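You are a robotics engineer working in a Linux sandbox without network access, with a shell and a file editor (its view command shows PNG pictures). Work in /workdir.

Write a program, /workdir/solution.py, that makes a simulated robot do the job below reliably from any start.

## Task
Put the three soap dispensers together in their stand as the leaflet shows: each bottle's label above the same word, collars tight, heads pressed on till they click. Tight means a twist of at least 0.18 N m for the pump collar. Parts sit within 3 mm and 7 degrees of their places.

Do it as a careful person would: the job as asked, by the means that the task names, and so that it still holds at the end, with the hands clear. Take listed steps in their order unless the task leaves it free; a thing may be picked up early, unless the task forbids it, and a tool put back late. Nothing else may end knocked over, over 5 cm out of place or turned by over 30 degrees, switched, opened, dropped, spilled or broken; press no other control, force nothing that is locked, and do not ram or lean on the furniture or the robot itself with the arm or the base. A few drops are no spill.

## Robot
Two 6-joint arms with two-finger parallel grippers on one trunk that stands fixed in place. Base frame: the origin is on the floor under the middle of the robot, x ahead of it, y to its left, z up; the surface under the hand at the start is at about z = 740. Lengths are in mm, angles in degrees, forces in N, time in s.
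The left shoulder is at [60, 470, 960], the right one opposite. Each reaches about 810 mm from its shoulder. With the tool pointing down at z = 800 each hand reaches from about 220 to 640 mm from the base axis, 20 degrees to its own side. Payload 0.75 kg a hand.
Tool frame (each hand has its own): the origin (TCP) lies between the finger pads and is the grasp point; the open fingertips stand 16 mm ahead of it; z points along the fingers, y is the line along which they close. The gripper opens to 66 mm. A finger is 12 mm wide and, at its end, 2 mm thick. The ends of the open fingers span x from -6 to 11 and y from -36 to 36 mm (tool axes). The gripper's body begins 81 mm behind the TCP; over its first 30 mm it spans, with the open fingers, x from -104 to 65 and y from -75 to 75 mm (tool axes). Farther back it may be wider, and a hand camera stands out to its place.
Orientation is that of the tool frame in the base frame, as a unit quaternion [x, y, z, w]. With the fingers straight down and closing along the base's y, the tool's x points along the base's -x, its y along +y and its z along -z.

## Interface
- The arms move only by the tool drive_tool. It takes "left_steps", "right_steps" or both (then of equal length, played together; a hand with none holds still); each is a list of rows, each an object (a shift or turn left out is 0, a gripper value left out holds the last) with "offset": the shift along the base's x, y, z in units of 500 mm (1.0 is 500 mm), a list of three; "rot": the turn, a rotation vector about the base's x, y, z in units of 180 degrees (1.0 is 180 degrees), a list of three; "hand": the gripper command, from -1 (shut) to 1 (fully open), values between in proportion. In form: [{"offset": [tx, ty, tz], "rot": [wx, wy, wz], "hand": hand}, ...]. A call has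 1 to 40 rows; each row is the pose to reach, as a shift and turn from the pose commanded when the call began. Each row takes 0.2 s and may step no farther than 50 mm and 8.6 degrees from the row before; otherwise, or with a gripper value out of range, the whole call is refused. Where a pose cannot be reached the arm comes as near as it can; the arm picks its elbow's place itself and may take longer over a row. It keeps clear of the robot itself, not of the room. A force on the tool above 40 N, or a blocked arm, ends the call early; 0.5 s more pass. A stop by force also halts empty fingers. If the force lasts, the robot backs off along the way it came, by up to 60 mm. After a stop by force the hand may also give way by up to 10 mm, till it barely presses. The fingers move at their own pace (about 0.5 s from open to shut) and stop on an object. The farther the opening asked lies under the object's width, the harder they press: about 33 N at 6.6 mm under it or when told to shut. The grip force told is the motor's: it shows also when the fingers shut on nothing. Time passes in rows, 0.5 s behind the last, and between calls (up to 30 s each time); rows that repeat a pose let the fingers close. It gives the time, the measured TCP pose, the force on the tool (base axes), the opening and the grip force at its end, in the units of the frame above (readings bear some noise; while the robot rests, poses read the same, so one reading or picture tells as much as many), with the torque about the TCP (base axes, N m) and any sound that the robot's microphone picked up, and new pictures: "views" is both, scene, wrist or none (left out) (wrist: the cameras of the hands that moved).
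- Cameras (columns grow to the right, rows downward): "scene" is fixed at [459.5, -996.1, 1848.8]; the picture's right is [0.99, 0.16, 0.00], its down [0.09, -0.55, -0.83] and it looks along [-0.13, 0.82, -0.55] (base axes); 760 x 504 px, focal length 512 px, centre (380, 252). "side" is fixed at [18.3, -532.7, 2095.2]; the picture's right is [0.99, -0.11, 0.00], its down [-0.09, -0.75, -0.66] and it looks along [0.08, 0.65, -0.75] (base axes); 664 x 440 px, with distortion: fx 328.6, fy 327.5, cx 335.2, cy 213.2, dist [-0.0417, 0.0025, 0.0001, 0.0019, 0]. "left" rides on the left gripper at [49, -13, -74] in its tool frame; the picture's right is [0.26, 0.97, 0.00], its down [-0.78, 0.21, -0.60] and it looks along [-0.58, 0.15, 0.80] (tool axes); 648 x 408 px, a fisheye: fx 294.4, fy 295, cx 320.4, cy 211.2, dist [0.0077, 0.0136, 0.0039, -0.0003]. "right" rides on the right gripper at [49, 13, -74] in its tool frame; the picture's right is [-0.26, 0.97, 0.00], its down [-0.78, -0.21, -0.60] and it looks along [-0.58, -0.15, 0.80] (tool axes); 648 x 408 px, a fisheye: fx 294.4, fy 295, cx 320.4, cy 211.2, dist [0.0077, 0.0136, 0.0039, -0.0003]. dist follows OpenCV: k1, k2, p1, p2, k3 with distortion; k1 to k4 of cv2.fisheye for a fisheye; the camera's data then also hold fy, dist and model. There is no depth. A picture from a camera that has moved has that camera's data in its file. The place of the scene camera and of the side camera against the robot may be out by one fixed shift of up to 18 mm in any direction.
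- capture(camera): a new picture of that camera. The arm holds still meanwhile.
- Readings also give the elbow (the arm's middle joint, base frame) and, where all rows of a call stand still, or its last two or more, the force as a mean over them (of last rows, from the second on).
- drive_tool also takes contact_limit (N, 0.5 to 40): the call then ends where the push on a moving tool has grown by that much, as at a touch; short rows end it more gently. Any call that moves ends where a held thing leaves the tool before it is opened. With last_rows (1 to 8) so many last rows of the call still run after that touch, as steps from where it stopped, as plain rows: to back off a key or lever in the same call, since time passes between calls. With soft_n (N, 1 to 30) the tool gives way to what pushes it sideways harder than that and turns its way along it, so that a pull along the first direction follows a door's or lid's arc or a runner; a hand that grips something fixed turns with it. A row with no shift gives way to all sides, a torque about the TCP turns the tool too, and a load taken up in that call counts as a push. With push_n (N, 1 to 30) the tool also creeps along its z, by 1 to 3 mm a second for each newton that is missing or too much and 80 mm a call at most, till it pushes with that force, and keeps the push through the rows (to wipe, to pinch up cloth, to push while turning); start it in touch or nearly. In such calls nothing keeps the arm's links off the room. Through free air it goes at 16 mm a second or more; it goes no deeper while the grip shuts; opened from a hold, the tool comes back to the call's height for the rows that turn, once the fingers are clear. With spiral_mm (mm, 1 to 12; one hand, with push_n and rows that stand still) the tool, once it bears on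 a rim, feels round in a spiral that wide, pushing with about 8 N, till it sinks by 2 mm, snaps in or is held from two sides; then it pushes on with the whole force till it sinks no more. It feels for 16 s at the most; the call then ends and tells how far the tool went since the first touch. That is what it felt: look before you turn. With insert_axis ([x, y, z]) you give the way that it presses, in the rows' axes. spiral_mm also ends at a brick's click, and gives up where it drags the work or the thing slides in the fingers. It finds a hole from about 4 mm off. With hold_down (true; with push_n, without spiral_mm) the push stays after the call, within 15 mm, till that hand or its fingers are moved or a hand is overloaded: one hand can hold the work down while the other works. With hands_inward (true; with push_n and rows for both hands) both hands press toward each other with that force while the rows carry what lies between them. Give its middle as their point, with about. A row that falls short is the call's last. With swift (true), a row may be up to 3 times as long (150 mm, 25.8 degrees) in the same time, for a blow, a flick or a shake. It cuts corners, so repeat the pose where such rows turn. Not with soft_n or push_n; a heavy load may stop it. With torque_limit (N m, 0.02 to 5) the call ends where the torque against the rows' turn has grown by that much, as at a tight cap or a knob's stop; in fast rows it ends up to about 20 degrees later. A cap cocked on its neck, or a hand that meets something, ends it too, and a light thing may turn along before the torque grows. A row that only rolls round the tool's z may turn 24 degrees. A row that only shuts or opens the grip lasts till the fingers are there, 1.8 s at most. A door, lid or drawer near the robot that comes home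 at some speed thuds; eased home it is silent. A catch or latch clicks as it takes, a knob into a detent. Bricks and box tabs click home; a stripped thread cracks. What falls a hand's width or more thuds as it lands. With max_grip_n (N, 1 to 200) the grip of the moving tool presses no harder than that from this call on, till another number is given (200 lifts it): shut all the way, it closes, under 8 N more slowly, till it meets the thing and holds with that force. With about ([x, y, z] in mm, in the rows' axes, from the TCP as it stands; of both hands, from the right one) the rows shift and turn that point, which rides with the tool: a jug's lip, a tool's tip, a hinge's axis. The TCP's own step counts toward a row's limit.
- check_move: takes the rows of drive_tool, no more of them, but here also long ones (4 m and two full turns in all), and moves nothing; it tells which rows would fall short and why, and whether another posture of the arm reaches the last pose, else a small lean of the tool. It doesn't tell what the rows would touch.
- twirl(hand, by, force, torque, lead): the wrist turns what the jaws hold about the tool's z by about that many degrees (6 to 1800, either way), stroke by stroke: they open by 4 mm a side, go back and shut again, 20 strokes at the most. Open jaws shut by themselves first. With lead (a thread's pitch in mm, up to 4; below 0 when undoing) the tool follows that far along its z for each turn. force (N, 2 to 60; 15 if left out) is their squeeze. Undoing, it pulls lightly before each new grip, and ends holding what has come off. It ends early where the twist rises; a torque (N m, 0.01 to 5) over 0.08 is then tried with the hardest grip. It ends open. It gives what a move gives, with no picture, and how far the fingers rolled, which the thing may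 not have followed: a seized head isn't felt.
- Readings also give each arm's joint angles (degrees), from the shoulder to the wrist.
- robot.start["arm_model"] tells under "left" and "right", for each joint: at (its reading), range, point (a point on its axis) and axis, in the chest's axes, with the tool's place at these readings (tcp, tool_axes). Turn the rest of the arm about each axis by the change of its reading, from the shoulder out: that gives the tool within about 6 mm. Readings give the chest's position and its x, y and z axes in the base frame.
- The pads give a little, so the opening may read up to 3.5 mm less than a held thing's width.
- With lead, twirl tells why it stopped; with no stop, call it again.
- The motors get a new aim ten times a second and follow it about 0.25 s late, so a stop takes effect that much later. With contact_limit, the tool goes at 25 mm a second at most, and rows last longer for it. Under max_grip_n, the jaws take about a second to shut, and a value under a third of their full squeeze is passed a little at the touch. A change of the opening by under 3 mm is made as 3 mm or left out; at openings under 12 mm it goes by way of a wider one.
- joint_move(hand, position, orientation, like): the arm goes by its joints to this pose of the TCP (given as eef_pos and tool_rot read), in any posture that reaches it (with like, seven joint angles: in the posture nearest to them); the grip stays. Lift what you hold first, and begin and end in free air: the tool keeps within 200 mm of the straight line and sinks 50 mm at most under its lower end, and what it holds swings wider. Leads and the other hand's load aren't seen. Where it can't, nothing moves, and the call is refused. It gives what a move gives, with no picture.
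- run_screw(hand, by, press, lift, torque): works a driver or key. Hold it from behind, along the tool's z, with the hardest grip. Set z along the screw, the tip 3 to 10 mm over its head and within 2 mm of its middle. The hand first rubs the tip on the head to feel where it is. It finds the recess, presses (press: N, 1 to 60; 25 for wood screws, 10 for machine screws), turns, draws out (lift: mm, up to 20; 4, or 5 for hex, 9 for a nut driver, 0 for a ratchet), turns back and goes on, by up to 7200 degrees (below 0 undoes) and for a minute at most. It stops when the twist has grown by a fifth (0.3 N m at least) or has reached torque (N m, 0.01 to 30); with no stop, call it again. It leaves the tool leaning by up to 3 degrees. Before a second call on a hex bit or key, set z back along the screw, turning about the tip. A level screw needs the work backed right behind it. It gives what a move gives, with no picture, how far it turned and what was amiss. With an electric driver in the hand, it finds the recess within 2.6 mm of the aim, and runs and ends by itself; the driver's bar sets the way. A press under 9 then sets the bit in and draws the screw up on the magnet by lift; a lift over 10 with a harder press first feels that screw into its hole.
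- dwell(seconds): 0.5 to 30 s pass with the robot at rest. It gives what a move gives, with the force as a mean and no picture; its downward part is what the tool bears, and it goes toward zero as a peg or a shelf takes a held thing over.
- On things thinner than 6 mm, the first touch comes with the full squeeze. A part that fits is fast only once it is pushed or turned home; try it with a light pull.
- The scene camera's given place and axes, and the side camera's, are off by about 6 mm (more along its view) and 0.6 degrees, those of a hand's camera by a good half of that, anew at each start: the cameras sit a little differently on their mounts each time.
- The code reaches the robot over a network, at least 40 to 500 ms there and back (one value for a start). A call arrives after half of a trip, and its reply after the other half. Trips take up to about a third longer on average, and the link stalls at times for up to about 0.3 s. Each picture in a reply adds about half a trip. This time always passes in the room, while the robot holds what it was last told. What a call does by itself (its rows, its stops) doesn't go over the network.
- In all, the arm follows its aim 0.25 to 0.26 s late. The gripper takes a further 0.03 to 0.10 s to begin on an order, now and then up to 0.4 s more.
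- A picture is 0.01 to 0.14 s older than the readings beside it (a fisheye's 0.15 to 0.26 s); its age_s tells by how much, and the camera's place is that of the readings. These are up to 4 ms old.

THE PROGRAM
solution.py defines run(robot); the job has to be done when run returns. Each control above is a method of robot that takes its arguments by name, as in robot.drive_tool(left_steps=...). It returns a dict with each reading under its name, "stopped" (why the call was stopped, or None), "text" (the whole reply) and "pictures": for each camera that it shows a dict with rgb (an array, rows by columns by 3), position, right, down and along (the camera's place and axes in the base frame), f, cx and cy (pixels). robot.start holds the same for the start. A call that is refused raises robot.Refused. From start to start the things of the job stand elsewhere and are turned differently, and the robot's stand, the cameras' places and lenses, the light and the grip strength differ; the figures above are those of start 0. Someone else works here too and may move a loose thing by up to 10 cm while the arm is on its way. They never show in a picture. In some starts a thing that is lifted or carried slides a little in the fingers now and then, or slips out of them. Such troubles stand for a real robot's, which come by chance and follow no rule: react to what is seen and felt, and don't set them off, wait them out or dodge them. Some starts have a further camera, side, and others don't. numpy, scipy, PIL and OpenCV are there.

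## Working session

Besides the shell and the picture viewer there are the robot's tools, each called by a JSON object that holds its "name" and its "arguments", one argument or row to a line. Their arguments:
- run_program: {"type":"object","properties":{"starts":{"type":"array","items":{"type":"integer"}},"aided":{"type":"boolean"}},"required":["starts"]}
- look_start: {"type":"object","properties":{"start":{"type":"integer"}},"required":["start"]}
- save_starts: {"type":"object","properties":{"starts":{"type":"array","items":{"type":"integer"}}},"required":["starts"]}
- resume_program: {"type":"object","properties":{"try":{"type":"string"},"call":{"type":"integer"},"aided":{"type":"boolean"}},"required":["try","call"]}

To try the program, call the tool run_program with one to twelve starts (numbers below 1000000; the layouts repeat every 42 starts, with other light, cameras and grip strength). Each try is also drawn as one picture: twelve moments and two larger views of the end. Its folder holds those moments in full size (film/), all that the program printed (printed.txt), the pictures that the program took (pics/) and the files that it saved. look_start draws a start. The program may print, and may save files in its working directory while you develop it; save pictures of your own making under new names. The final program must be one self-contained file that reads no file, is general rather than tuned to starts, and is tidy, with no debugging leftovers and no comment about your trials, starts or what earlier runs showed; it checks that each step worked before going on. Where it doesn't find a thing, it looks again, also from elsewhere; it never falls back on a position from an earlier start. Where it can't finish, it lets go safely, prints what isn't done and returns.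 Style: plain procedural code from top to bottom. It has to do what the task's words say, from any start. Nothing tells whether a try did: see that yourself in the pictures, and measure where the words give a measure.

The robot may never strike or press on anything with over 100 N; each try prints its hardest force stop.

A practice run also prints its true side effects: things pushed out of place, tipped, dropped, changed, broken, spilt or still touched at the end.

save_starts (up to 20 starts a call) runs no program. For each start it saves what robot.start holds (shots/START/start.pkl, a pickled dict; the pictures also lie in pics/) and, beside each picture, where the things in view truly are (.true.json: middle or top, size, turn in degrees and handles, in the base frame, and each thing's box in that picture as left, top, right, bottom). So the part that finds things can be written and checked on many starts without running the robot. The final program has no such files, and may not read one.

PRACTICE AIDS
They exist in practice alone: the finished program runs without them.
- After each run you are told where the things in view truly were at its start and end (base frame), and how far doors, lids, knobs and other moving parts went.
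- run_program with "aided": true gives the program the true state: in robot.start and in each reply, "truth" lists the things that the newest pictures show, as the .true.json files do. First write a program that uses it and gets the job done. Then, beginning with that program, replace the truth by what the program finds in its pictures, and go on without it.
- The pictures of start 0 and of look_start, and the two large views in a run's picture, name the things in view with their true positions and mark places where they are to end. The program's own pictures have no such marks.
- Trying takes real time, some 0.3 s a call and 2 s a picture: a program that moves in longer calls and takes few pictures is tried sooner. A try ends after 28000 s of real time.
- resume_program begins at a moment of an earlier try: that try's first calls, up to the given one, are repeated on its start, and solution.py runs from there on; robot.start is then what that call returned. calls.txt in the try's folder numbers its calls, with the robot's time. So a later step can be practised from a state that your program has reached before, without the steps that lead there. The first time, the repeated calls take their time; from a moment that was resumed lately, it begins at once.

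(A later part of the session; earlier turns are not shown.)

```bash
cd /workdir; cat src/e_room.py src/f_plan.py
```

```text
# ---------------------------------------------------------------- keeping clear of the room

FINGER_POINTS = np.vstack([np.linspace(low, high, count, endpoint=False).reshape(-1, 3)
                           for low, high, count in zip(FINGER, FINGER[1:], (7, 2, 1, 2))])
PALM_POINTS = np.vstack([box_points((-28, 32), (-75, 75), (-111, -81), step=31),
                         box_points((-104, -50), (-25, 25), (-125, -81), step=45),
                         box_points((32, 65), (-30, 30), (-100, -70), step=35)])
ARM_RADIUS = 42
BOARD_THICKNESS = 12
WRIST_REACH = 598


def middle_of(thing):
    return on_thing(thing, thing['middle'])


def is_among(thing, things):
    return any(thing is other for other in things)


def of_kind(kind, things=None):
    return [thing for thing in (S['things'] if things is None else things) if thing['kind'] == kind]


def standing_things(skip=()):
    return [thing for thing in S['things'] if not is_among(thing, [*skip, *S['held'].values()])]


def inside_board(points):
    """How far points lie inside the board's edges, seen from above."""
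    return (SHAPES['board']['blocks'][0][1] - abs(in_thing(S['board'], points)))[..., :2].min(-1)


def ground_under(points, margin=0):
    return S['board']['p'][2] - BOARD_THICKNESS * (inside_board(points) < -margin)


def from_leaflets(points):
    return (points - S['leaflets'][0]) @ S['leaflets'][1]


def from_things(points, things, radius=0.):
    """The least distance between some balls and the things or the leaflets, up to 30 mm."""
    radius = np.broadcast_to(radius, len(points))
    least = min(30, (from_leaflets(points) - radius).min())
    for thing in things:
        near = norm(points - middle_of(thing)) - radius < thing['radius'] + least
        if near.any():
            least = min(least, (distance(thing['shape'], in_thing(thing, points[near])) - radius[near]).min())
    return least


def hand_points(gap):
    finger = FINGER_POINTS + [0, gap / 2, 0]
    return np.vstack([finger, finger * [1, -1, 1], PALM_POINTS])


def clearance(hand, q, gap, things):
    """How far the arm stays above the ground, and from all else."""
    elbow, wrist, p, R, _ = links(hand, q + S['offset'][hand])
    points = hand_points(gap) @ R.T + p
    balls = np.vstack([np.linspace(p - 135 * R[:, 2], wrist, 3), np.linspace(wrist, elbow, 6)[1:]])
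    radius = np.r_[np.zeros(len(points)), np.full(len(balls), ARM_RADIUS)]
    points = np.vstack([points, balls])
    return (points[:, 2] - radius - ground_under(points, 6)).min(), from_things(points, things, radius)


def lifted(hand, q, level):
    """The same way of the tool with all that it carries above a level, drawn in from the leaflets and full stretch."""
    p, R = forward(hand, q + S['offset'][hand])
    points, load = hand_points(opening(hand)), S['held'][hand]
    if load is not None:
        points = np.vstack([points, on_thing(load['hold'], load['skin'])])
    points = points @ R.T + p
    rise = max(0, level - points[:, 2].min())
    p = p + rise * UP
    away = S['leaflets'][1] * [1, 1, 0]
    p = p + away / norm(away) ** 2 * np.clip(25 - from_leaflets(points + rise * UP).min(), 0, rise / 2)
    wrist = p - WRIST_TO_TCP * R[:, 2] - shoulder(hand)
    reach = max(WRIST_REACH, norm(wrist - rise * UP))
    p = p - unit(wrist * [1, 1, 0]) * max(0, norm(wrist[:2]) - np.sqrt(reach ** 2 - wrist[2] ** 2))
    higher = inverse(hand, p, R)
    return q if higher is None or rise == 0 else np.clip(higher - S['offset'][hand], JOINT_LOW, JOINT_HIGH)


def safe_level():
    return max(on_thing(thing, thing['skin'])[:, 2].max() for thing in standing_things()) + 22


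def follow(hand, corners, speed=36, **options):
    """Along a row of close postures, at an even pace with a gentle start and end."""
    corners = np.array([S['q'][hand], *corners])
    frames = [forward(hand, q) for q in corners]
    steps = [max(norm(a[0] - b[0]) / speed, norm(rotvec(a[1] @ b[1].T)) / 6.5, abs(turn).max() / 11, 1e-6)
             for a, b, turn in zip(frames, frames[1:], np.diff(corners, axis=0))]
    along = np.r_[0, np.cumsum(steps)]
    for count in range(1, 400):
        pace = np.minimum(1, np.minimum(.4 * np.arange(1, count + 1), .3 * np.arange(count, 0, -1)))
        if pace.sum() >= along[-1]:
            break
    marks = np.cumsum(pace) / pace.sum() * along[-1]
    path = list(np.transpose([np.interp(marks, along, column) for column in corners.T])) + [corners[-1]]
    while len(path) > 40:
        if drive({hand: path[:30]})['stopped']:
            return S['reply']
        path = path[30:]
    return drive({hand: path}, **options)


def rising(hand, q, level):
    low = forward(hand, q)[0][2] - 110
    return [lifted(hand, q, height) for height in np.linspace(min(low, level), level, 16)]


def rise(hand, **options):
    return follow(hand, rising(hand, S['q'][hand], safe_level()), **options)


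def travel(hand, goal, **options):
    """Up over everything, across, and down to a posture."""
    start, level = S['q'][hand], safe_level()
    across = [lifted(hand, q, level) for q in np.linspace(start, goal, 24)]
    return follow(hand, rising(hand, start, level) + across + rising(hand, goal, level)[::-1] + [goal], **options)


def park(hand):
    goal = joints_for(hand, np.array([270, -470. * SIDE[hand], 990]), tool_frame(-10 * SIDE[hand]))
    if abs(goal - S['q'][hand]).max() > 5:
        travel(hand, goal)


# ---------------------------------------------------------------- choosing how to hold a thing

# Width between the pads, height of the pads' contact on the thing, the fingertips' lead over that contact, squeeze.
GRIPS = {'bottle': (49.8, 76, 9, 200), 'seal': (24.2, 7.7, 3.2, 14), 'pump': (11.8, 12, 6, 200),
         'collar': (34.2, 11.5, 6.5, 200), 'spring': (16.8, 10.5, 5, 12), 'head': (26, 16, 6, 200)}
SPINS = range(-180, 180, 15)
TILTS = (0, 12, -12, 24, -24, 35, -35, 45, -45, 55)


def contact_on_tool(thing):
    return np.array([2.5, 0, 16 - GRIPS[thing['kind']][2]])


def contact_on_thing(thing):
    return GRIPS[thing['kind']][1] * UP


def wide_gap(thing):
    return min(66, GRIPS[thing['kind']][0] + 14)


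def tilt_of(R):
    return np.degrees(np.arccos(np.clip(R[2, 2], -1, 1)))


def grips_for(thing):
    """Tool axes, in the thing's axes, that close on its sides."""
    yaws = {'bottle': (0, 90, 180, -90), 'head': (0, 180, 20, -20, 160, -160, 40, -40, 140, -140)}
    tilts = TILTS + ((-55, 68, -68, 80, -80, 90, -90) if tilt_of(thing['R']) > 10 else ())
    return [tool_frame(yaw, tilt) for tilt in tilts for yaw in yaws.get(thing['kind'], SPINS)]


def pose_cost(hand, p, R, point, gap, things, lift):
    """How awkward it is to come down to a pose of the tool from this far above it; infinite where that can't be."""
    postures = [joints_for(hand, p + height * UP, R, point, 2) for height in (0, lift)]
    if any(q is None for q in postures):
        return np.inf
    above, beside = clearance(hand, postures[0], gap, things)
    if above < 1.5 or beside < 2:
        return np.inf
    beside = min(beside, clearance(hand, np.mean(postures, 0), gap, things)[1])
    tight = np.minimum(postures - JOINT_LOW, JOINT_HIGH - postures).min(0)
    return np.inf if beside < 2 else (3 * max(0, 12 - beside) + np.maximum(0, 14 - tight).sum() +
                                      max(0, 60 - postures[0][2]) + abs(postures[0][[3, 5]]).sum() / 40)


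def plan_transfer(thing, goals, hands=HANDS, around=(), lift=45):
    """The cheapest hand, grip and goal for moving a thing to one of some poses. Around: what it is to sit in."""
    point, gap = contact_on_tool(thing), wide_gap(thing)
    others = standing_things([thing])
    drawn_out = 85 if thing['kind'] == 'pump' and tilt_of(thing['R']) < 10 else 45
    beside = [other for other in others if not is_among(other, around)]
    options = []
    for hand in hands:
        for grip in grips_for(thing):
            for p, R in goals:
                options.append((.5 * tilt_of(-thing['R'] @ grip) + tilt_of(-R @ grip), hand, grip, p, R))
    known, best = {}, {'cost': np.inf}

    def cost_at(hand, p, R, grip, things, lift):
        key = hand, lift, np.round(p).tobytes(), (np.round(R @ grip, 2) + 0.).tobytes()
        if key not in known:
            known[key] = pose_cost(hand, p + R @ contact_on_thing(thing), R @ grip, point, gap, things, lift)
        return known[key]
    for cost, hand, grip, p, R in sorted(options, key=lambda option: option[0]):
        if cost > best['cost']:
            break
        if thing['kind'] == 'pump' and grip[2, 0] < -.45:
            cost += 40
        cost += cost_at(hand, thing['p'], thing['R'], grip, others, drawn_out)
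        if cost < best['cost']:
            cost += cost_at(hand, p, R, grip, beside, lift)
        if cost < best['cost']:
            best = {'cost': cost, 'hand': hand, 'grip': grip, 'p': p, 'R': R}
    return best
```

```bash
cd /workdir; cat src/g_find.py
```

```text
# ---------------------------------------------------------------- finding things by their colours

# Logarithms of red over green, of blue over green and of brightness, all against the board's wood.
PALETTE = {'wood': (0, 0, -.1), 'table': (-.29, .35, 0), 'grey': (-.11, .2, -.2), 'black': (-.08, .17, -1.2),
           'brown': (.17, -.06, -.85), 'red': (.62, .07, -.9), 'blue': (-.5, .66, -.55), 'green': (-.58, -.3, -.3),
           'orange': (.43, -.6, -.4)}
COLOURS = ('blue', 'green', 'orange')
SMALL = ('seal', 'pump', 'collar', 'spring', 'head')
CELL = 2.5
AREA = np.stack(np.meshgrid(np.arange(170, 760, CELL), np.arange(-680, 860, CELL), [0.], indexing='ij'), -1)[:, :, 0]


def learn_wood(views):
    """The wood's colour in each hand's camera."""
    middle = box_points((340, 460), (-200, 450), (752, 752), step=8)
    for hand in HANDS:
        seen = [(view, project(view, middle)) for view in views if view['hand'] == hand]
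        S['wood'][hand] = np.median(np.vstack([sample(view['rgb'], pixels[None])[0][is_clear(view, pixels)]
                                               for view, pixels in seen]), 0)


def colour_map(view):
    """For each pixel, the nearest colour's place in the palette."""
    if 'colours' not in view:
        soft = cv2.GaussianBlur(view['rgb'].astype(np.float32), (0, 0), .8)
        logs = np.log((soft + 8) / (S['wood'][view['hand']] + 8)) @ [[1, 0, 0], [-1, -1, .2], [0, 1, 0]]
        palette = np.array(list(PALETTE.values())) * [1, 1, .2]
        view['colours'] = (logs @ palette.T - (palette ** 2).sum(1) / 2).argmax(2).astype(np.uint8)
    return view['colours']


def coloured(places, names):
    return np.isin(places, [list(PALETTE).index(name) for name in names])


def paint(image, thing, view, corner=(0, 0)):
    for piece in thing['pieces']:
        pixels = (project(view, on_thing(thing, piece)) - corner) * 4
        cv2.fillConvexPoly(image, cv2.convexHull(pixels.round().astype(np.int32)), 1, shift=2)
    return image


def open_map(view, known):
    """The colours where neither the fingers nor known things are in the way, and -1 elsewhere."""
    hidden = np.zeros(view['rgb'].shape[:2], np.uint8)
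    for thing in known:
        if (on_thing(thing, thing['skin']) - view['eye']).dot(view['axes'][:, 2]).min() > -20:
            paint(hidden, thing, view)
    return np.where(clear_map(view) > cv2.dilate(hidden, np.ones((5, 5))), colour_map(view).astype(np.int8), -1)


def votes(views, points, known=()):
    """For each colour, the share of the pictures that show it at these points; near ones count most."""
    flat = points.reshape(-1, 3).astype(np.float32)
    tally = np.zeros((len(PALETTE) + 1, len(flat)), np.float32)
    for view in views:
        weight = (62500 / np.maximum(((flat - view['eye'].astype(np.float32)) ** 2).sum(1), 62500)) ** 1.5
        near = np.flatnonzero(weight > .08)
        tally[pixel_values(open_map(view, known), project(view, flat[near])), near] += weight[near]
    return dict(zip(PALETTE, (tally[:-1] / (tally[:-1].sum(0) + .15)).reshape(-1, *points.shape[:-1])))


def find_box(merit, half, yaws, level):
    """Place and axes of the rectangle that has the most merit inside it and the least around it."""
    size, best = max(merit.shape) + 100, (-np.inf,)
    for yaw in yaws:
        to_map = cv2.getRotationMatrix2D((size / 2, size / 2), yaw, 1)
        to_map[:, 2] += (np.array(merit.shape[::-1]) - size) / 2
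        turned = cv2.warpAffine(merit.astype(np.float32), to_map, (size, size), flags=cv2.WARP_INVERSE_MAP + 1)
        inner, outer = (cv2.boxFilter(turned, -1, [int(h / CELL + rim) * 2 + 1 for h in half[::-1]], normalize=False)
                        for rim in (0, 4))
        _, most, _, place = cv2.minMaxLoc(2 * inner - outer)
        if most > best[0]:
            best = most, AREA[0, 0] + [*(to_map @ [*place, 1])[::-1] * CELL, level], rot_z(yaw)
    return best[1:]


def best_views(views, point, known=(), count=5):
    """The nearest pictures that show a point."""
    def remoteness(view):
        sight = np.linspace(point, view['eye'], 40)[2:]
        hidden = not is_clear(view, project(view, point)) or from_things(sight, known) < 0
        return norm(view['eye'] - point) + 1000 * hidden
    ranked = sorted((remoteness(view), k) for k, view in enumerate(views))
    return [views[k] for far, k in ranked[:count] if far < 700]


def find_board(views):
    """The board, and the part of the area that the table takes up."""
    seen = votes(views, AREA + 748 * UP)
    p, R = find_box(seen['wood'] - .5, SHAPES['board']['blocks'][0][1][:2], np.arange(-8, 8.1, .5), 752)
    S['board'] = fit(new_thing('board', p, R), views, [3, 3, 3, 0, 0, .3])
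    table = ndimage.binary_opening(seen['table'] > .6, iterations=2) & (inside_board(AREA) > -350)
    corners = cv2.convexHull(np.argwhere(table | (inside_board(AREA) > -20))[:, ::-1].astype(np.int32))
    S['table'] = ndimage.binary_erosion(cv2.fillConvexPoly(np.zeros(table.shape), corners, 1), iterations=2)


def find_leaflets(views, matches):
    """The leaning plane on which most of the features behind the board lie."""
    first, second, rays_a, rays_b = matches
    eyes, axes = np.array([view['eye'] for view in views]), np.array([view['axes'] for view in views])
    a, b = np.einsum('nij,nj->ni', axes[first], rays_a), np.einsum('nij,nj->ni', axes[second], rays_b)
    base, normal = eyes[second] - eyes[first], np.cross(a, b)
    points = eyes[first] + a * ((np.cross(base, b) * normal).sum(1) / (norm(normal) ** 2 + 1e-9))[:, None]
    points = points[(norm(normal) > .15) & (abs((unit(normal) * base).sum(1)) < 2) & (points[:, 2] > 770)]
    back = on_thing(S['board'], [175, 0, -BOARD_THICKNESS])
    planes = [(back + [offset, 0, 0], rot_z(yaw) @ rot_y(-60) @ UP)
              for offset in range(10, 110, 2) for yaw in np.arange(-6, 6.1, .5)]
    S['leaflets'] = max(planes, key=lambda plane: np.exp(-((points - plane[0]) @ plane[1] / 3) ** 2).sum())


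def find_stand(views, known):
    """The stand, with its x axis toward the words, and the colour of each pocket's word."""
    level = S['board']['p'][2]
    seen = votes(views, AREA + (level + 18) * UP, known)
    merit = (seen['grey'] + seen['black'] - .3) * (S['table'] & (from_leaflets(AREA + (level - 20) * UP) > 0))
    stand = new_thing('stand', *find_box(merit, (40, 135), range(-90, 90, 2), level))
    stand = fit(stand, best_views(views, middle_of(stand), known, 7), [4, 4, 1.5, 0, 0, 1.5], known)
    tags = np.array([box_points((32, 35), (k * PITCH - 15, k * PITCH + 15), (34, 34), step=3) for k in (-1, 0, 1)])
    sides = []
    for turned in (stand, dict(stand, R=stand['R'] @ rot_z(180))):
        seen = votes(views, on_thing(turned, tags), known)
        sides += [dict(turned, colours=order, words=np.mean([seen[name][k].mean() for k, name in enumerate(order)]))
                  for order in itertools.permutations(COLOURS)]
    stand = max(sides, key=lambda side: side['words'])
    return [stand] if stand['score'] > .35 and stand['words'] > .15 else []


def find_rack(views, known):
    level = S['board']['p'][2]
    merit = (votes(views, AREA + (level + 4) * UP, known)['brown'] - .3) * (inside_board(AREA) > -25)
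    rack = new_thing('rack', *find_box(merit, (45, 95), range(-90, 90, 2), level))
    rack = fit(rack, best_views(views, middle_of(rack), known, 7), [5, 4, 1, 0, 0, 2], known)
    return [rack] if rack['score'] > .25 else []


def find_racked_pumps(views, known):
    pumps = []
    for rack in of_kind('rack', known):
        for hole in on_thing(rack, [[0, -55, 86], [0, 0, 86], [0, 55, 86]]):
            if all(norm(pump['p'] - hole) > 20 for pump in of_kind('pump', known)):
                pumps.append(fit(new_thing('pump', hole, np.eye(3)), best_views(views, hole + 15 * UP),
                                 [2.5, 2.5, 1.5, 0, 0, 0], known))
    return [pump for pump in pumps if pump['score'] > .4]


def at_rest(thing, spot, R):
    """A copy of a thing, turned so and resting on the ground with its middle over a spot."""
    thing = dict(thing, R=R, p=spot - R @ thing['middle'])
    skin = on_thing(thing, thing['skin'])
    return dict(thing, p=thing['p'] + (ground_under(skin) - skin[:, 2]).max() * UP)


def overlap(thing, windows):
    """How well a thing's silhouette matches the patches of its colour, from 0 to 1."""
    both, either = 0, 1
    for view, corner, shown, open_ in windows:
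        drawn = (paint(np.zeros(shown.shape, np.uint8), thing, view, corner) > 0) & open_
        both, either = both + (drawn & shown).sum(), either + (drawn | shown).sum()
    return both / either


def windows_round(middle, radius, views, known, names):
    """In each picture, the filled patches of some colours about a place."""
    windows = []
    for view in views:
        scale = 294 / norm(view['eye'] - middle)
        low, high = (np.maximum(project(view, middle) + side * scale * radius, 0).astype(int) for side in (-1, 1))
        places = open_map(view, known)[low[1]:high[1], low[0]:high[0]]
        if min(places.shape) > 4:
            shown = coloured(places, names).astype(np.uint8)
            for way, size in ((cv2.MORPH_CLOSE, 3 * scale), (cv2.MORPH_OPEN, 2 * scale)):
                shown = cv2.morphologyEx(shown, way, np.ones([int(size / 2) * 2 + 3] * 2))
                shown = ndimage.binary_fill_holes(shown).astype(np.uint8)
            windows.append((view, low, (shown > 0) & (places >= 0), places >= 0))
    return windows


def match_silhouette(thing, spot, tilt, windows):
    """The resting pose near a spot, leaning by about so much, whose silhouette matches best."""
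    spins = {'bottle': range(0, 90, 18), 'head': range(0, 360, 24)}.get(thing['kind'], [0])
    lean, random = bool(tilt % 180), np.random.default_rng(0)
    guesses = [at_rest(thing, spot, rot_z(yaw) @ rot_y(tilt) @ rot_z(spin))
               for yaw in range(0, 360 if lean else 1, 20) for spin in spins[::1 + 2 * lean]]
    best = max((dict(guess, match=overlap(guess, windows)) for guess in guesses), key=lambda guess: guess['match'])
    for size in np.geomspace(.3, .03, 130 if lean else 40):
        turn = rot(random.normal(0, 70 * size, 3) * [lean, lean, 1])
        guess = at_rest(thing, middle_of(best) + random.normal(0, size * thing['radius'] / 2, 3), turn @ best['R'])
        guess['match'] = overlap(guess, windows)
        best = max(best, guess, key=lambda pose: pose['match'])
    return dict(best, lean=lean)


def find_pose(kinds, spot, views, known, names, tilts):
    """Of some kinds of thing, leaning by one of the tilts, what best explains the pictures at a spot."""
    things = [at_rest(new_thing(kind, spot, np.eye(3)), spot, np.eye(3)) for kind in kinds]
    big = 'bottle' in kinds
    middle = spot + (ground_under(spot) + (40 if big else 9)) * UP
    views, best = best_views(views, middle, known), {'merit': 0}
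    windows = windows_round(middle, 85 if big else 60 if 'pump' in kinds else 32, views, known, names)
    guesses = [match_silhouette(thing, spot, tilt, windows) for thing in things for tilt in tilts]
    for guess in sorted(guesses, key=lambda pose: -pose['match'])[:4]:
        if guess['match'] > max(.25, best.get('match', 0) - .1):
            lean, turns = guess['lean'], guess['lean'] or guess['kind'] in ('bottle', 'head')
            guess = fit(guess, views, [2.5 + big, 2.5 + big, 1.5 + lean, 5 * lean, 5 * lean, 4 * turns], known)
            guess['merit'] = guess['score'] * (guess['match'] + overlap(guess, windows)) / 2 - .02 * lean
            best = max(best, guess, key=lambda pose: pose['merit'])
    return best


def peaks(merit, blur, least, count):
    smooth = cv2.GaussianBlur(merit, (0, 0), blur / CELL)
    tops = (smooth == ndimage.maximum_filter(smooth, int(4 * blur / CELL) + 1)) & (smooth > least)
    return AREA[tops][np.argsort(-smooth[tops])][:count]


def read_label(bottle, views):
    """Add what pictures show of the four faces, and turn the bottle's x axis to the likeliest label."""
    patch, frame = box_points((25, 25), (-13, 13), (42, 70), step=5), box_points((25, 25), (-13, 13), (14, 26), step=5)
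    evidence = np.array(bottle.get('label', np.zeros(4)))
    for face in range(4):
        turned = dict(bottle, R=bottle['R'] @ rot_z(90 * face))
        for view in views:
            facing = unit(view['eye'] - on_thing(turned, [25, 0, 55])) @ turned['R'][:, 0]
            if facing > .15:
                inner, outer = (pixel_values(open_map(view, ()), project(view, on_thing(turned, points)))
                                for points in (patch, frame))
                white = coloured(inner, ('grey', 'table', 'wood')).mean() * coloured(outer, [bottle['colour']]).mean()
                evidence[face] += facing * (white ** 2 - coloured(inner, [bottle['colour']]).mean() ** 2)
    face = evidence.argmax()
    bottle.update(R=bottle['R'] @ rot_z(90 * face), label=np.roll(evidence, -face))


def label_known(bottle):
    return bottle['label'][0] - bottle['label'][1:].max() > .15


def find_bottles(views, known):
    found, level = [], S['board']['p'][2]
    wanted = [colour for colour in COLOURS if all(thing.get('colour') != colour for thing in known)]
    seen = [votes(views, AREA + (level + height) * UP, known) for height in (12, 35, 60) if wanted]
    for colour in wanted:
        merit = np.mean([layer[colour] ** 3 for layer in seen], 0) * (from_leaflets(AREA + (level + 60) * UP) > 0)
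        for spot in peaks(merit, 15, .12, 1):
            others = [thing for thing in known if thing['kind'] in ('stand', 'rack')]
            bottle = find_pose(['bottle'], spot, views, others, [colour], [0])
            if bottle['merit'] < .4:
                bottle = find_pose(['bottle'], spot, views, others, [colour], [0, 20, 45, 90])
            if bottle['merit'] > .2:
                found.append(dict(bottle, colour=colour))
                read_label(found[-1], views)
    return found


def find_small_parts(views, known):
    """Seals, collars, springs, heads and pumps that lie about, as many as are missing."""
    inside, level, found = inside_board(AREA), S['board']['p'][2], []
    high, low = (votes(views, AREA + (level + height) * UP, known) for height in (7, -5))
    high['grey'] += high['table'] * (inside > 8)
    high['red'] *= 1.5
    free = S['table'] & (from_leaflets(AREA + (level - 5) * UP) > 3)
    spots = []
    for names, kinds in ((('red',), ['seal']), (('grey', 'black'), ['collar', 'head', 'spring', 'pump'])):
        merit = np.maximum(sum(high[name] for name in names) * (inside > -12), sum(low[name] for name in names) * (inside < 3))
        spots += [(spot, names + ('table',) * int(len(names) > 1 and inside_board(spot) > 35), kinds)
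                  for spot in peaks(merit ** 2 * free, 5.5, .1, 5 * len(kinds))]
    for tilts, least in (([0], .33), ([0, 25, 55, 90, 125, 180], .17)):
        parts = []
        for spot, names, kinds in spots:
            kinds = [kind for kind in kinds if len(of_kind(kind, known + found)) < 3 and (kind != 'pump' or any(tilts))]
            if kinds and from_things(spot[None] + (ground_under(spot) + 7) * UP, known + found) > 4:
                parts.append(find_pose(kinds, spot, views, known + found, names, tilts))
                if 'debug' in S: S['debug'].append((spot, len(tilts), parts[-1]))
        for part in sorted(parts, key=lambda pose: -pose['merit']):
            if (part['merit'] > least * (.75 if part.get('kind') == 'spring' else 1) and len(of_kind(part['kind'], known + found)) < 3
                    and from_things(middle_of(part)[None], found) > 5):
                found.append(part)
    return found


def find_missing(views):
    """Add to the known things those that the pictures show."""
    things = S['things']
    things += find_bottles(views, things)
    for kind, finder in (('stand', find_stand), ('rack', find_rack)):
        things += [] if of_kind(kind) else finder(views, things)
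    things += find_racked_pumps(views, things)
    things += find_small_parts(views, things) if any(len(of_kind(kind)) < 3 for kind in SMALL) else []
```

```bash
cd /workdir; cat exp/common.py exp/e4.py exp/e5.py tools/devlog.py tools/build.sh
```

```text
SURVEY=[((330,230,1000,-10,-5),(330,-160,1000,10,-5)),
((320,430,1000,0,-5),(320,0,1000,0,-5)),
((340,620,1000,15,0),(430,-50,990,85,5)),
((520,660,990,-60,0),(480,-150,990,5,10)),
((500,520,990,85,-5),(480,-250,990,80,0)),
((500,420,990,0,0),(470,-350,990,20,0)),
((490,300,990,80,0),(330,-400,1000,0,-5)),
((480,200,990,-15,10),(450,-280,990,-75,0)),
((430,130,990,-85,0),(380,-330,960,30,25)),
((330,60,1000,-10,0),(400,-330,960,-20,20))]
KIND={'seal':'seal','collar':'collar','spring':'spring','head':'head','soap':'pump','bottle':'bottle','stand':'stand','board':'rack'}
def from_truth(t):
    k=[v for n,v in KIND.items() if n in t['name']][0]; p=np.array(t['centre'],float); p[2]=t['foot_top_z'][0] if k!='pump' else t['foot_top_z'][1]-31
    yaw=(t['yaw'] or 0)-90 if k in('stand','bottle','head') else 0
    if k=='head': p-=rot_z(yaw)@[11.7,0,0]
    return new_thing(k,p,rot_z(yaw),name=t['name'].split()[0],tilted=bool(t.get('tilt')))
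def log(*a):
    with open('dev.txt','a') as f: print('%d %.0fs'%(S['robot'].n,S['reply']['clock']),*a,file=f)
def begin(robot):
    robot=Logged(robot)
    S.update({k:{} for k in ('q','aim','mount','view')}); S['robot']=robot; S['held']=dict.fromkeys(HANDS)
    for k,n in (('offset',6),('slack',6),('shift',3),('lean',3)): S[k]={h:np.zeros(n) for h in HANDS}
    take(robot.start); V=list(S['view'].values()); T={}
    for h in HANDS:
        q0=S['q'][h]; learn_command(h); log('learn',extra(S['reply']),S['q'][h]-q0); q0=S['q'][h]; play({h:[S['aim'][h]]*2},[None]*2); log(' then',S['q'][h]-q0)
    for pr in SURVEY:
        G={h:joints_for(h,np.array(v[:3],float),tool_frame(*v[3:]),np.zeros(3)) for h,v in zip(HANDS,pr)}; swing(G,views='wrist'); V+=S['view'].values(); log('miss',*[S['q'][h]-G[h] for h in HANDS],extra(S['reply']))
        for t in robot.truth or []:
            if 'leaflet' not in t['name']: T[t['name'],tuple(t['centre'])]=t
    calibrate(V,matched_rays(V)); S['T']=list(T.values()); S['survey']=V
    robot.note('cal',{k:S[k] for k in ('offset','shift','lean','mount')})
    th=[from_truth(t) for t in S['T'] if 'board' not in t['name']]
    def near(t): return sorted(V,key=lambda v:norm(v['eye']-t['p'])+1000*(not is_clear(v,project(v,middle_of(t)))))[:5]
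    d=np.median([fit(t,near(t),[6,3,2,0,0,0])['p']-t['p'] for t in th if t['kind'] in('collar','seal','head')],0); S['d']=d
    S['things']=[]
    for t in th:
        t['p']=t['p']+d; S['things'].append(t if t['tilted'] else fit(t,near(t),[1.5,1.5,1,0,0,2*(t['kind'] in('stand','bottle','head'))]))
    P=sorted([t for t in S['things'] if t['kind']=='pump'],key=lambda t:t['p'][1])
    S['things'].append(new_thing('rack',P[1]['p']-86*UP,rot_z(heading(P[2]['p']-P[0]['p'])-90),name='rack',tilted=False))
    S['board']=dict(p=np.array([P[1]['p'][0]-95,200,752+d[2]]),R=np.eye(3),half=np.array([185,700]))
    S['leaflets']=np.array([P[1]['p'][0]+112,0,740]),np.array([-.866,0,.5])
    log('shift',d)
    return robot
def truth_of(t):
    c=[u for u in S['robot'].truth or [] if 'leaflet' not in u['name'] and from_truth(u)['kind']==t['kind']]
    if not c: return None
    u=min(c,key=lambda u:norm(from_truth(u)['p']+S['d']-t['p'])); return u['centre'][:2],u['yaw'],u['tilt'] or 0,u['foot_top_z']
def extra(o): return [l for l in o['text'].splitlines() if not l.startswith(('left_','right_','clock','chest','left joints','right joints','stops so far'))]
def spy(hand,c):
    """the other hand's camera looks at c"""
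    h=OTHER[hand]; best=None
    for dist in (120,150,190,240,300):
      for tilt in (55,70,85):
        for yaw in range(-90,91,15):
            R=tool_frame(yaw,tilt); a=np.array([20,0,dist]); q=joints_for(h,c,R,a,3)
            if q is None or min(clearance(h,q,66,S['things']))<15: continue
            mine=np.vstack([hand_points(66)@pose(hand)[1].T+pose(hand)[0],np.linspace(*links(hand,S['q'][hand])[:2],6)]); f=forward(h,q); P=hand_points(66)@f[1].T+f[0]
            m=min(norm(mine[:,None]-P[None]).min(),norm(P[:,:2]-c[:2]).min()-40)
            if m>50 and (best is None or m>best[0]): best=m,q
      if best: travel(h,best[1]); return True
def snap(hand,tag):
    h=OTHER[hand]; o=S['robot'].capture(camera=h); S['robot'].note('spy',(tag,h,S['q'][h].copy(),place_of(hand)))
def in_world(t,hand):
    p,R=pose(hand); t['p'],t['R']=p+R@t['hold']['p'],R@t['hold']['R']
def keep_hold(t,p,R): t['hold']=dict(p=R.T@(t['p']-p),R=R.T@t['R'])
def pick(t,plan):
    h=plan['hand']; park(OTHER[h]); pt=contact_on_tool(t); k=t['kind']
    R=t['R']@plan['grip']; c=on_thing(t,contact_on_thing(t))
    travel(h,joints_for(h,c+45*UP,R,pt),gap=66,views='wrist'); cov=[u for u in S['things'] if u['kind']=='rack']
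    f=fit(t,[S['view'][h]],[2,2,.7,0,0,2*(k in('bottle','head'))],cov); log('look',k,h,'tilt %.0f'%tilt_of(-R),f['p']-t['p'],'%.2f'%f['score']); t.update(f)
    if f['score']<.4: raise Trouble('lost '+k)
    R=t['R']@plan['grip']; c=on_thing(t,contact_on_thing(t))
    slide(h,c+(2 if k=='seal' else 1)*UP,R,pt,speed=15,gap=wide_gap(t)); n=S['robot'].n; settle(h,c,R,pt,1.5,1 if k=='seal' else 2); log('settle',S['robot'].n-n,place_of(h,pt)-c)
    o=hold_still(h,0,max_grip_n=GRIPS[k][3]); log('grip',opening(h),o[h+'_grip_force'],extra(o))
    if opening(h)<GRIPS[k][0]-5:
        slide(h,place_of(h)+120*UP,pose(h)[1],gap=66,views='wrist'); u=min([from_truth(u) for u in S['robot'].truth if from_truth(u)['kind']==k and min(norm(from_truth(u)['p']-w['p']) for w in S['things'])>20],key=lambda u:norm(u['p']-t['p']),default=None)
        if u is None: raise Trouble('gone')
        t.update(p=u['p']+S['d'],R=u['R']); t.update(fit(t,[S['view'][h]],[4,4,.5,0,0,2])); plan.update(plan_transfer(t,[(plan['p'],plan['R']@rot_z(s)) for s in (SPINS if k not in('bottle','head') else [0])],around=[u for u in S['things'] if u.get('placed') or u['kind']=='stand'])); return pick(t,plan)
    keep_hold(t,*pose(h)); t['hold']['p'][1]-=(t['hold']['p']+t['hold']['R']@contact_on_thing(t))[1]; S['held'][h]=t
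    if k=='pump': slide(h,place_of(h,pt)+85*UP,pose(h)[1],pt,speed=20)
def refit(t,h):
    v=S['view'][h]; in_world(t,h); t['pivot']=contact_on_thing(t); f=fit(t,[v],[1.5,.5,.7,.5,.5 if t['kind']=='seal' else 1.5,1],axes=v['tool'][1]); old=t['hold']; t.update(f); keep_hold(t,*v['tool'])
    log('in hand',t['hold']['p']-old['p'],rotvec(t['hold']['R']@old['R'].T),'%.2f %d'%(f['score'],f['count']),truth_of(t)); S['robot'].note('held',(h,dict(t)))
def put(t,plan,target,stages):
    """stages: (height of the origin over its goal, level of the critical point on the part, tolerance)"""
    h=plan['hand']; k=t['kind']; gp,gR=plan['p'],plan['R']; R=gR@t['hold']['R'].T; pt=t['hold']['p']
    side=-unit(R[:,0]*[1,1,0])*{'pump':0,'bottle':30}.get(k,24)
    top={'pump':88,'collar':58,'bottle':38,'seal':21,'spring':40,'head':25}[k]; p=gp+top*UP; q=joints_for(h,p+side,R,pt)
    if q is None: q=joints_for(h,p,R,pt)
    travel(h,q,views='wrist')
    if S['reply']['stopped']: log(extra(S['reply']),truth_of(t)); raise Trouble('dropped')
    refit(t,h)
    f=fit(target,[S['view'][h]],[1.2,1.2,1.2,0,0,.3*(target['kind'] in('stand','bottle'))],[t]+[u for u in S['things'] if u.get('placed') and u is not target]); dd=f['p']-target['p']; log('target',target['kind'],dd,'%.2f %d'%(f['score'],f['count'])); S['robot'].note('target',(h,dict(f)))
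    if f['score']>.35 and f['count']>25: target.update(f); gp=gp+dd
    if k!='bottle': gp=target['p']+{'seal':100.6,'pump':9,'collar':-11.6,'spring':18,'head':33.5}[k]*UP
    R=gR@t['hold']['R'].T
    slide(h,gp+top*UP,R,t['hold']['p'],speed=12); log(' across',place_of(h,t['hold']['p'])-gp-top*UP,'elbow %.0f'%S['q'][h][2])
    for height,level,tol in stages:
        pt=t['hold']['p']+t['hold']['R']@(level*UP); p=gp+(height+level)*UP
        o=slide(h,p,R,pt,speed=10 if tol else 6,bearing=not tol); e=place_of(h,pt)-p; n=S['robot'].n
        if tol: settle(h,p,R,pt,tol,1.8,4)
        log(' stage',height,e,S['robot'].n-n,place_of(h,pt)-p,S['reply'][h+'_ft_force'],S['slack'][h],extra(o))
    if k=='head':
        pt=t['hold']['p']+t['hold']['R']@(16*UP)
        for F in (4,8,12,16,20,25,30):
            o=bear_down(h,F,pt,1,views='wrist'); in_world(t,h); log(' press',F,t['p']-gp,o[h+'_ft_force'],extra(o),truth_of(t))
            if 'heard' in o['text'] or o['stopped']: break
    t['p'],t['R']=gp,gR
def let_go(t,h):
    o=hold_still(h,GRIPS[t['kind']][0]+(4.5 if t['kind']!='bottle' else 9)); S['held'][h]=None; t['placed']=True; slide(h,place_of(h)+38*UP,pose(h)[1],speed=15,gap=66,late=True,views='wrist')
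    f=fit(t,[S['view'][h]],[1.5,1.5,3,3,3,2*(t['kind'] in('bottle','head'))],[u for u in S['things'] if u.get('placed') and u is not t and t['kind']!='spring']+[u for u in S['things'] if u['kind']=='stand'])
    log('RELEASED',t['kind'],truth_of(t),'seen',f['p']-t['p'],'%.1f %.2f'%(tilt_of(f['R']),f['score']),extra(o)); S['robot'].note('released',(h,dict(t)))
    if t['kind']=='bottle': t.update(fit(t,[S['view'][h]],[1.5,1.5,2,0,0,2]))
    elif t['kind']!='collar' and f['score']>.5: t['p']=f['p']
    if truth_of(t) and truth_of(t)[2]>5: raise Trouble('failed '+t['kind'])
def best_for(kind,p,R,around,lift,name=None):
    goals=[(p,R@rot_z(s)) for s in (SPINS if kind not in('bottle','head') else [0])]
    C=[(plan_transfer(t,goals,around=around,lift=lift),t) for t in S['things'] if t['kind']==kind and not t['tilted'] and not t.get('placed')]
    plan,t=min(C,key=lambda c:c[0]['cost']+(140 if c[0].get('hand')=='right' else 0))
    if plan['cost']==np.inf: raise Trouble('no plan '+kind)
    return t,plan
def twist(t,b,variant):
    park('right'); h='left'; s=SIDE[h]; pt=np.array([0,0,16.]); total=0
    def spot(): return np.r_[t['p'][:2],b['p'][2]+104+2.5-total/120]
    def upright(): return tool_frame(heading(-pose(h)[1][:,0]))
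    def tt(): u,w=truth_of(t),truth_of(b); return u,w and w[:3]
    c=spot(); q=joints_for(h,c+38*UP,tool_frame(heading(c-shoulder(h))),pt,-5)
    if q is None: raise Trouble('no reach to twist')
    travel(h,np.r_[q[:5],-s*160],gap=48,views='wrist'); log(' over',S['q'][h],tt()); slide(h,c,upright(),pt,speed=12); settle(h,c,upright(),pt,1,2.5,3)
    for stroke in range(2):
        hold_still(h,0,max_grip_n=15); log(' grip',opening(h),place_of(h,pt)-spot())
        q0=S['q'][h][5]; o=roll(h,322,torque_limit=.15,views='wrist'); total+=s*(S['q'][h][5]-q0)
        log(' roll %.0f'%total,place_of(h,pt)-spot(),o[h+'_wrist_torque'],o[h+'_ft_force'],extra(o),tt())
        hold_still(h,42); roll(h,-s*S['q'][h][5]-(160 if stroke==0 else 80))
        if stroke: pt=np.array([3.*(variant>0),0,16])
        n=S['robot'].n; settle(h,spot(),upright(),pt,1,2.5,3); log(' settle',S['robot'].n-n)
    hold_still(h,0,max_grip_n=200); log(' grip',opening(h),S['reply'][h+'_grip_force'],place_of(h,pt)-spot())
    q0=S['q'][h][5]; o=roll(h,700-total,step=10,torque_limit=.15,views='wrist'); total+=s*(S['q'][h][5]-q0); base=o[h+'_wrist_torque'][2]
    log(' roll %.0f'%total,place_of(h,pt)-spot(),o[h+'_wrist_torque'],S['slack'][h][5],extra(o),tt())
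    for i in range(22):
        q0=S['q'][h][5]; o=roll(h,3,step=1.6,views='wrist') if variant<2 else roll(h,70,step=2,torque_limit=.2,views='wrist'); total+=s*(S['q'][h][5]-q0)
        log(' tighten %.1f'%total,'slack %.2f'%S['slack'][h][5],o[h+'_wrist_torque'],opening(h),extra(o),tt())
        if o['stopped'] or o[h+'_wrist_torque'][2]-base>.3 or variant==2: break
    if variant==2:
        for i in range(4):
            q0=S['q'][h][5]; o=roll(h,2,step=1.1,views='wrist'); total+=s*(S['q'][h][5]-q0)
            log(' more %.1f'%total,'slack %.2f'%S['slack'][h][5],o[h+'_wrist_torque'],opening(h),extra(o),tt())
            if o[h+'_wrist_torque'][2]-base>.25: break
    hold_still(h,42); roll(h,-s*S['q'][h][5]); slide(h,place_of(h)+45*UP,pose(h)[1],speed=15,gap=66,late=True,views='wrist'); t['p'][2]=b['p'][2]+98; f=fit(t,[S['view'][h]],[1,1,2,0,0,0]); log('TWISTED',tt(),f['p']-t['p'],f['score']); t['p']=f['p']; S['robot'].note('released',(h,dict(t)))
    if truth_of(t)[2]>5: raise Trouble('tilted')
def run(robot):
    try: work(begin(robot))
    except Trouble as e: print(e)
def work(robot):
    park('right'); variant=int(abs(robot.start['left_eef_pos'][0])*10+abs(robot.start['right_eef_pos'][2])*10)%3; log('variant',variant)
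    st=[t for t in S['things'] if t['kind']=='stand'][0]
    P=min([on_thing(st,[0,k*PITCH,12]) for k in (-1,0,1)],key=lambda p:norm(p-shoulder('right'))+1000*(norm((p-shoulder('left'))[:2])>505))
    b,plan=best_for('bottle',P,st['R'],[st],70); pick(b,plan); put(b,plan,st,[(26,0,.9),(2,0,0)]); let_go(b,plan['hand'])
    stack=[b]
    for kind,z,stages,lift in (('seal',100.6,[(9.5,0,.7),(3.2,0,0)],35),('pump',109.6,[(78,-73,2.5),(29,-25,.8),(2,-25,0)],95),('collar',98,[(32,15,1.5),(21.5,15,.6),(7,15,0)],70),('spring',116,[(28,0,1.2),(18,0,.8),(3,0,0)],50),('head',131.5,[(13,0,.7),(5,0,0)],45)):
        t,plan=best_for(kind,b['p']+z*UP,st['R'],stack,lift)
        pick(t,plan); h=plan['hand']
        put(t,plan,stack[{'seal':0,'pump':1,'collar':2}.get(kind,3)],stages)
        let_go(t,h); stack.append(t)
        if kind=='collar': twist(t,b,variant)
    rise(h)
def truth_stand():
    u=[u for u in S['robot'].truth or [] if 'stand' in u['name']]
    return u and (u[0]['centre'],u[0]['yaw'],u[0]['tilt'])
def run(robot):
    try: work(begin(robot))
    except Trouble as e: print(e)
def work(robot):
    st=[t for t in S['things'] if t['kind']=='stand'][0]; pumps=[t for t in S['things'] if t['kind']=='pump']
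    yaw0=heading(st['R'][:,0]); goal=np.array([pumps[0]['p'][0]-232,-45,st['p'][2]]); turn=(0-yaw0+90)%180-90
    pt=np.array([3,0,9.]); best=None
    for h in HANDS:
      for at in (45,-45,125.5,-125.5):
        if (abs(at)>100)!=(abs(turn)>50): continue
        for gy in (0,180):
          for tilt in (0,12,24,-12,-24,35):
           for share in (1,.7,.5):
            c=0
            for s in (0,.5*share,share):
                R=rot_z(yaw0+s*turn); p=st['p']+s*(goal-st['p'])
                c+=pose_cost(h,p+R@[0,at,25],R@tool_frame(gy,tilt),pt,52 if abs(at)<100 else 34,[t for t in S['things'] if t is not st] if s==0 else [],40)
            c+=abs(tilt)+100*(1-share)
            if best is None or c<best[0]: best=c,h,at,tool_frame(gy,tilt),share
    log('plan',best[:3],best[4],'tilt %.0f turn %.0f'%(tilt_of(-best[3]),turn),st['p'],goal,truth_stand())
    c,h,at,G,share=best
    if c==np.inf: return
    park(OTHER[h]); gap=52 if abs(at)<100 else 34; c=on_thing(st,[0,at,25]); R=st['R']@G
    travel(h,joints_for(h,c+45*UP,R,pt),gap=gap,views='wrist'); f=fit(st,[S['view'][h]],[2,2,1,0,0,1]); log('look',f['p']-st['p'],f['score']); st.update(f)
    c=on_thing(st,[0,at,25]); R=st['R']@G; slide(h,c,R,pt,speed=15); log('down',place_of(h,pt)-c); settle(h,c,R,pt,1.5,2); hold_still(h,0,max_grip_n=200); log('grip',opening(h),S['reply'][h+'_grip_force'])
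    p0=st['p'].copy(); n=6
    for s in np.arange(1,n+1)/n*share:
        Rs=rot_z(yaw0+s*turn); c=p0+s*(goal-p0)+Rs@[0,at,25]; R=Rs@G
        here=place_of(h,pt); path=line_path(h,c,R,pt,14)
        if not path: log('no path'); break
        way=unit((c-here)*[1,1,0]); aims=[]; last=S['q'][h]
        for k,q in enumerate(path):
            sag,fr=sag_and_friction(h,q); J=jacobian(h,q,forward(h,q)[0]+forward(h,q)[1]@pt)
            tq=np.degrees(J[:3]).T@(way*16)/1000; aims.append(q+sag+fr*np.sign(path[-1]-S['q'][h])+GIVE*tq)
        lead=S['aim'][h]-(aims[0]-path[0]+S['q'][h]); aims=[a+lead*max(0,1-(k+1)/3) for k,a in enumerate(aims)]+[aims[-1]]
        o=play({h:aims},[None]*len(aims),views='wrist')
        log('pull',place_of(h,pt)-c,rotvec(pose(h)[1]@R.T),'want',(p0+s*(goal-p0)-S['d'])[:2],'%.0f'%wrap(yaw0+s*turn+90),truth_stand(),o[h+'_ft_force'],o[h+'_wrist_torque'],opening(h),extra(o))
    hold_still(h,gap); log('open',place_of(h,pt)-c); slide(h,place_of(h)+60*UP,pose(h)[1],views='wrist'); log('end',truth_stand()); rise(h)
import pickle as _pk, time as _tm
np.set_printoptions(precision=2,suppress=True,linewidth=200)
class Logged:
    def __init__(s,robot):
        s.r=robot; s.Refused=robot.Refused; s.start=robot.start; s.f=open('log.pkl','wb'); s.n=0; s.truth=robot.start.get('truth'); s.put('start',{},robot.start); s.last=robot.start
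    def put(s,name,kw,o):
        d={k:v for k,v in o.items() if k not in('pictures',)}
        d['pictures']={c:{k:v for k,v in p.items() if k!='rgb'} for c,p in o.get('pictures',{}).items()}
        _pk.dump((s.n,name,kw,d,_tm.time(),_tm.process_time()),s.f); s.f.flush()
    def note(s,tag,data):
        _pk.dump((s.n,'note',tag,data,_tm.time(),_tm.process_time()),s.f); s.f.flush()
    def __getattr__(s,name):
        def f(**kw):
            o=getattr(s.r,name)(**kw); s.n+=1; s.put(name,kw,o)
            if 'truth' in o: s.truth=o['truth']
            s.last=o
            return o
        return f
#!/bin/bash
# usage: build.sh expfile
cd /workdir; cat src/*.py tools/devlog.py exp/common.py "$@" > solution.py; python -m py_compile solution.py && wc -l solution.py
```

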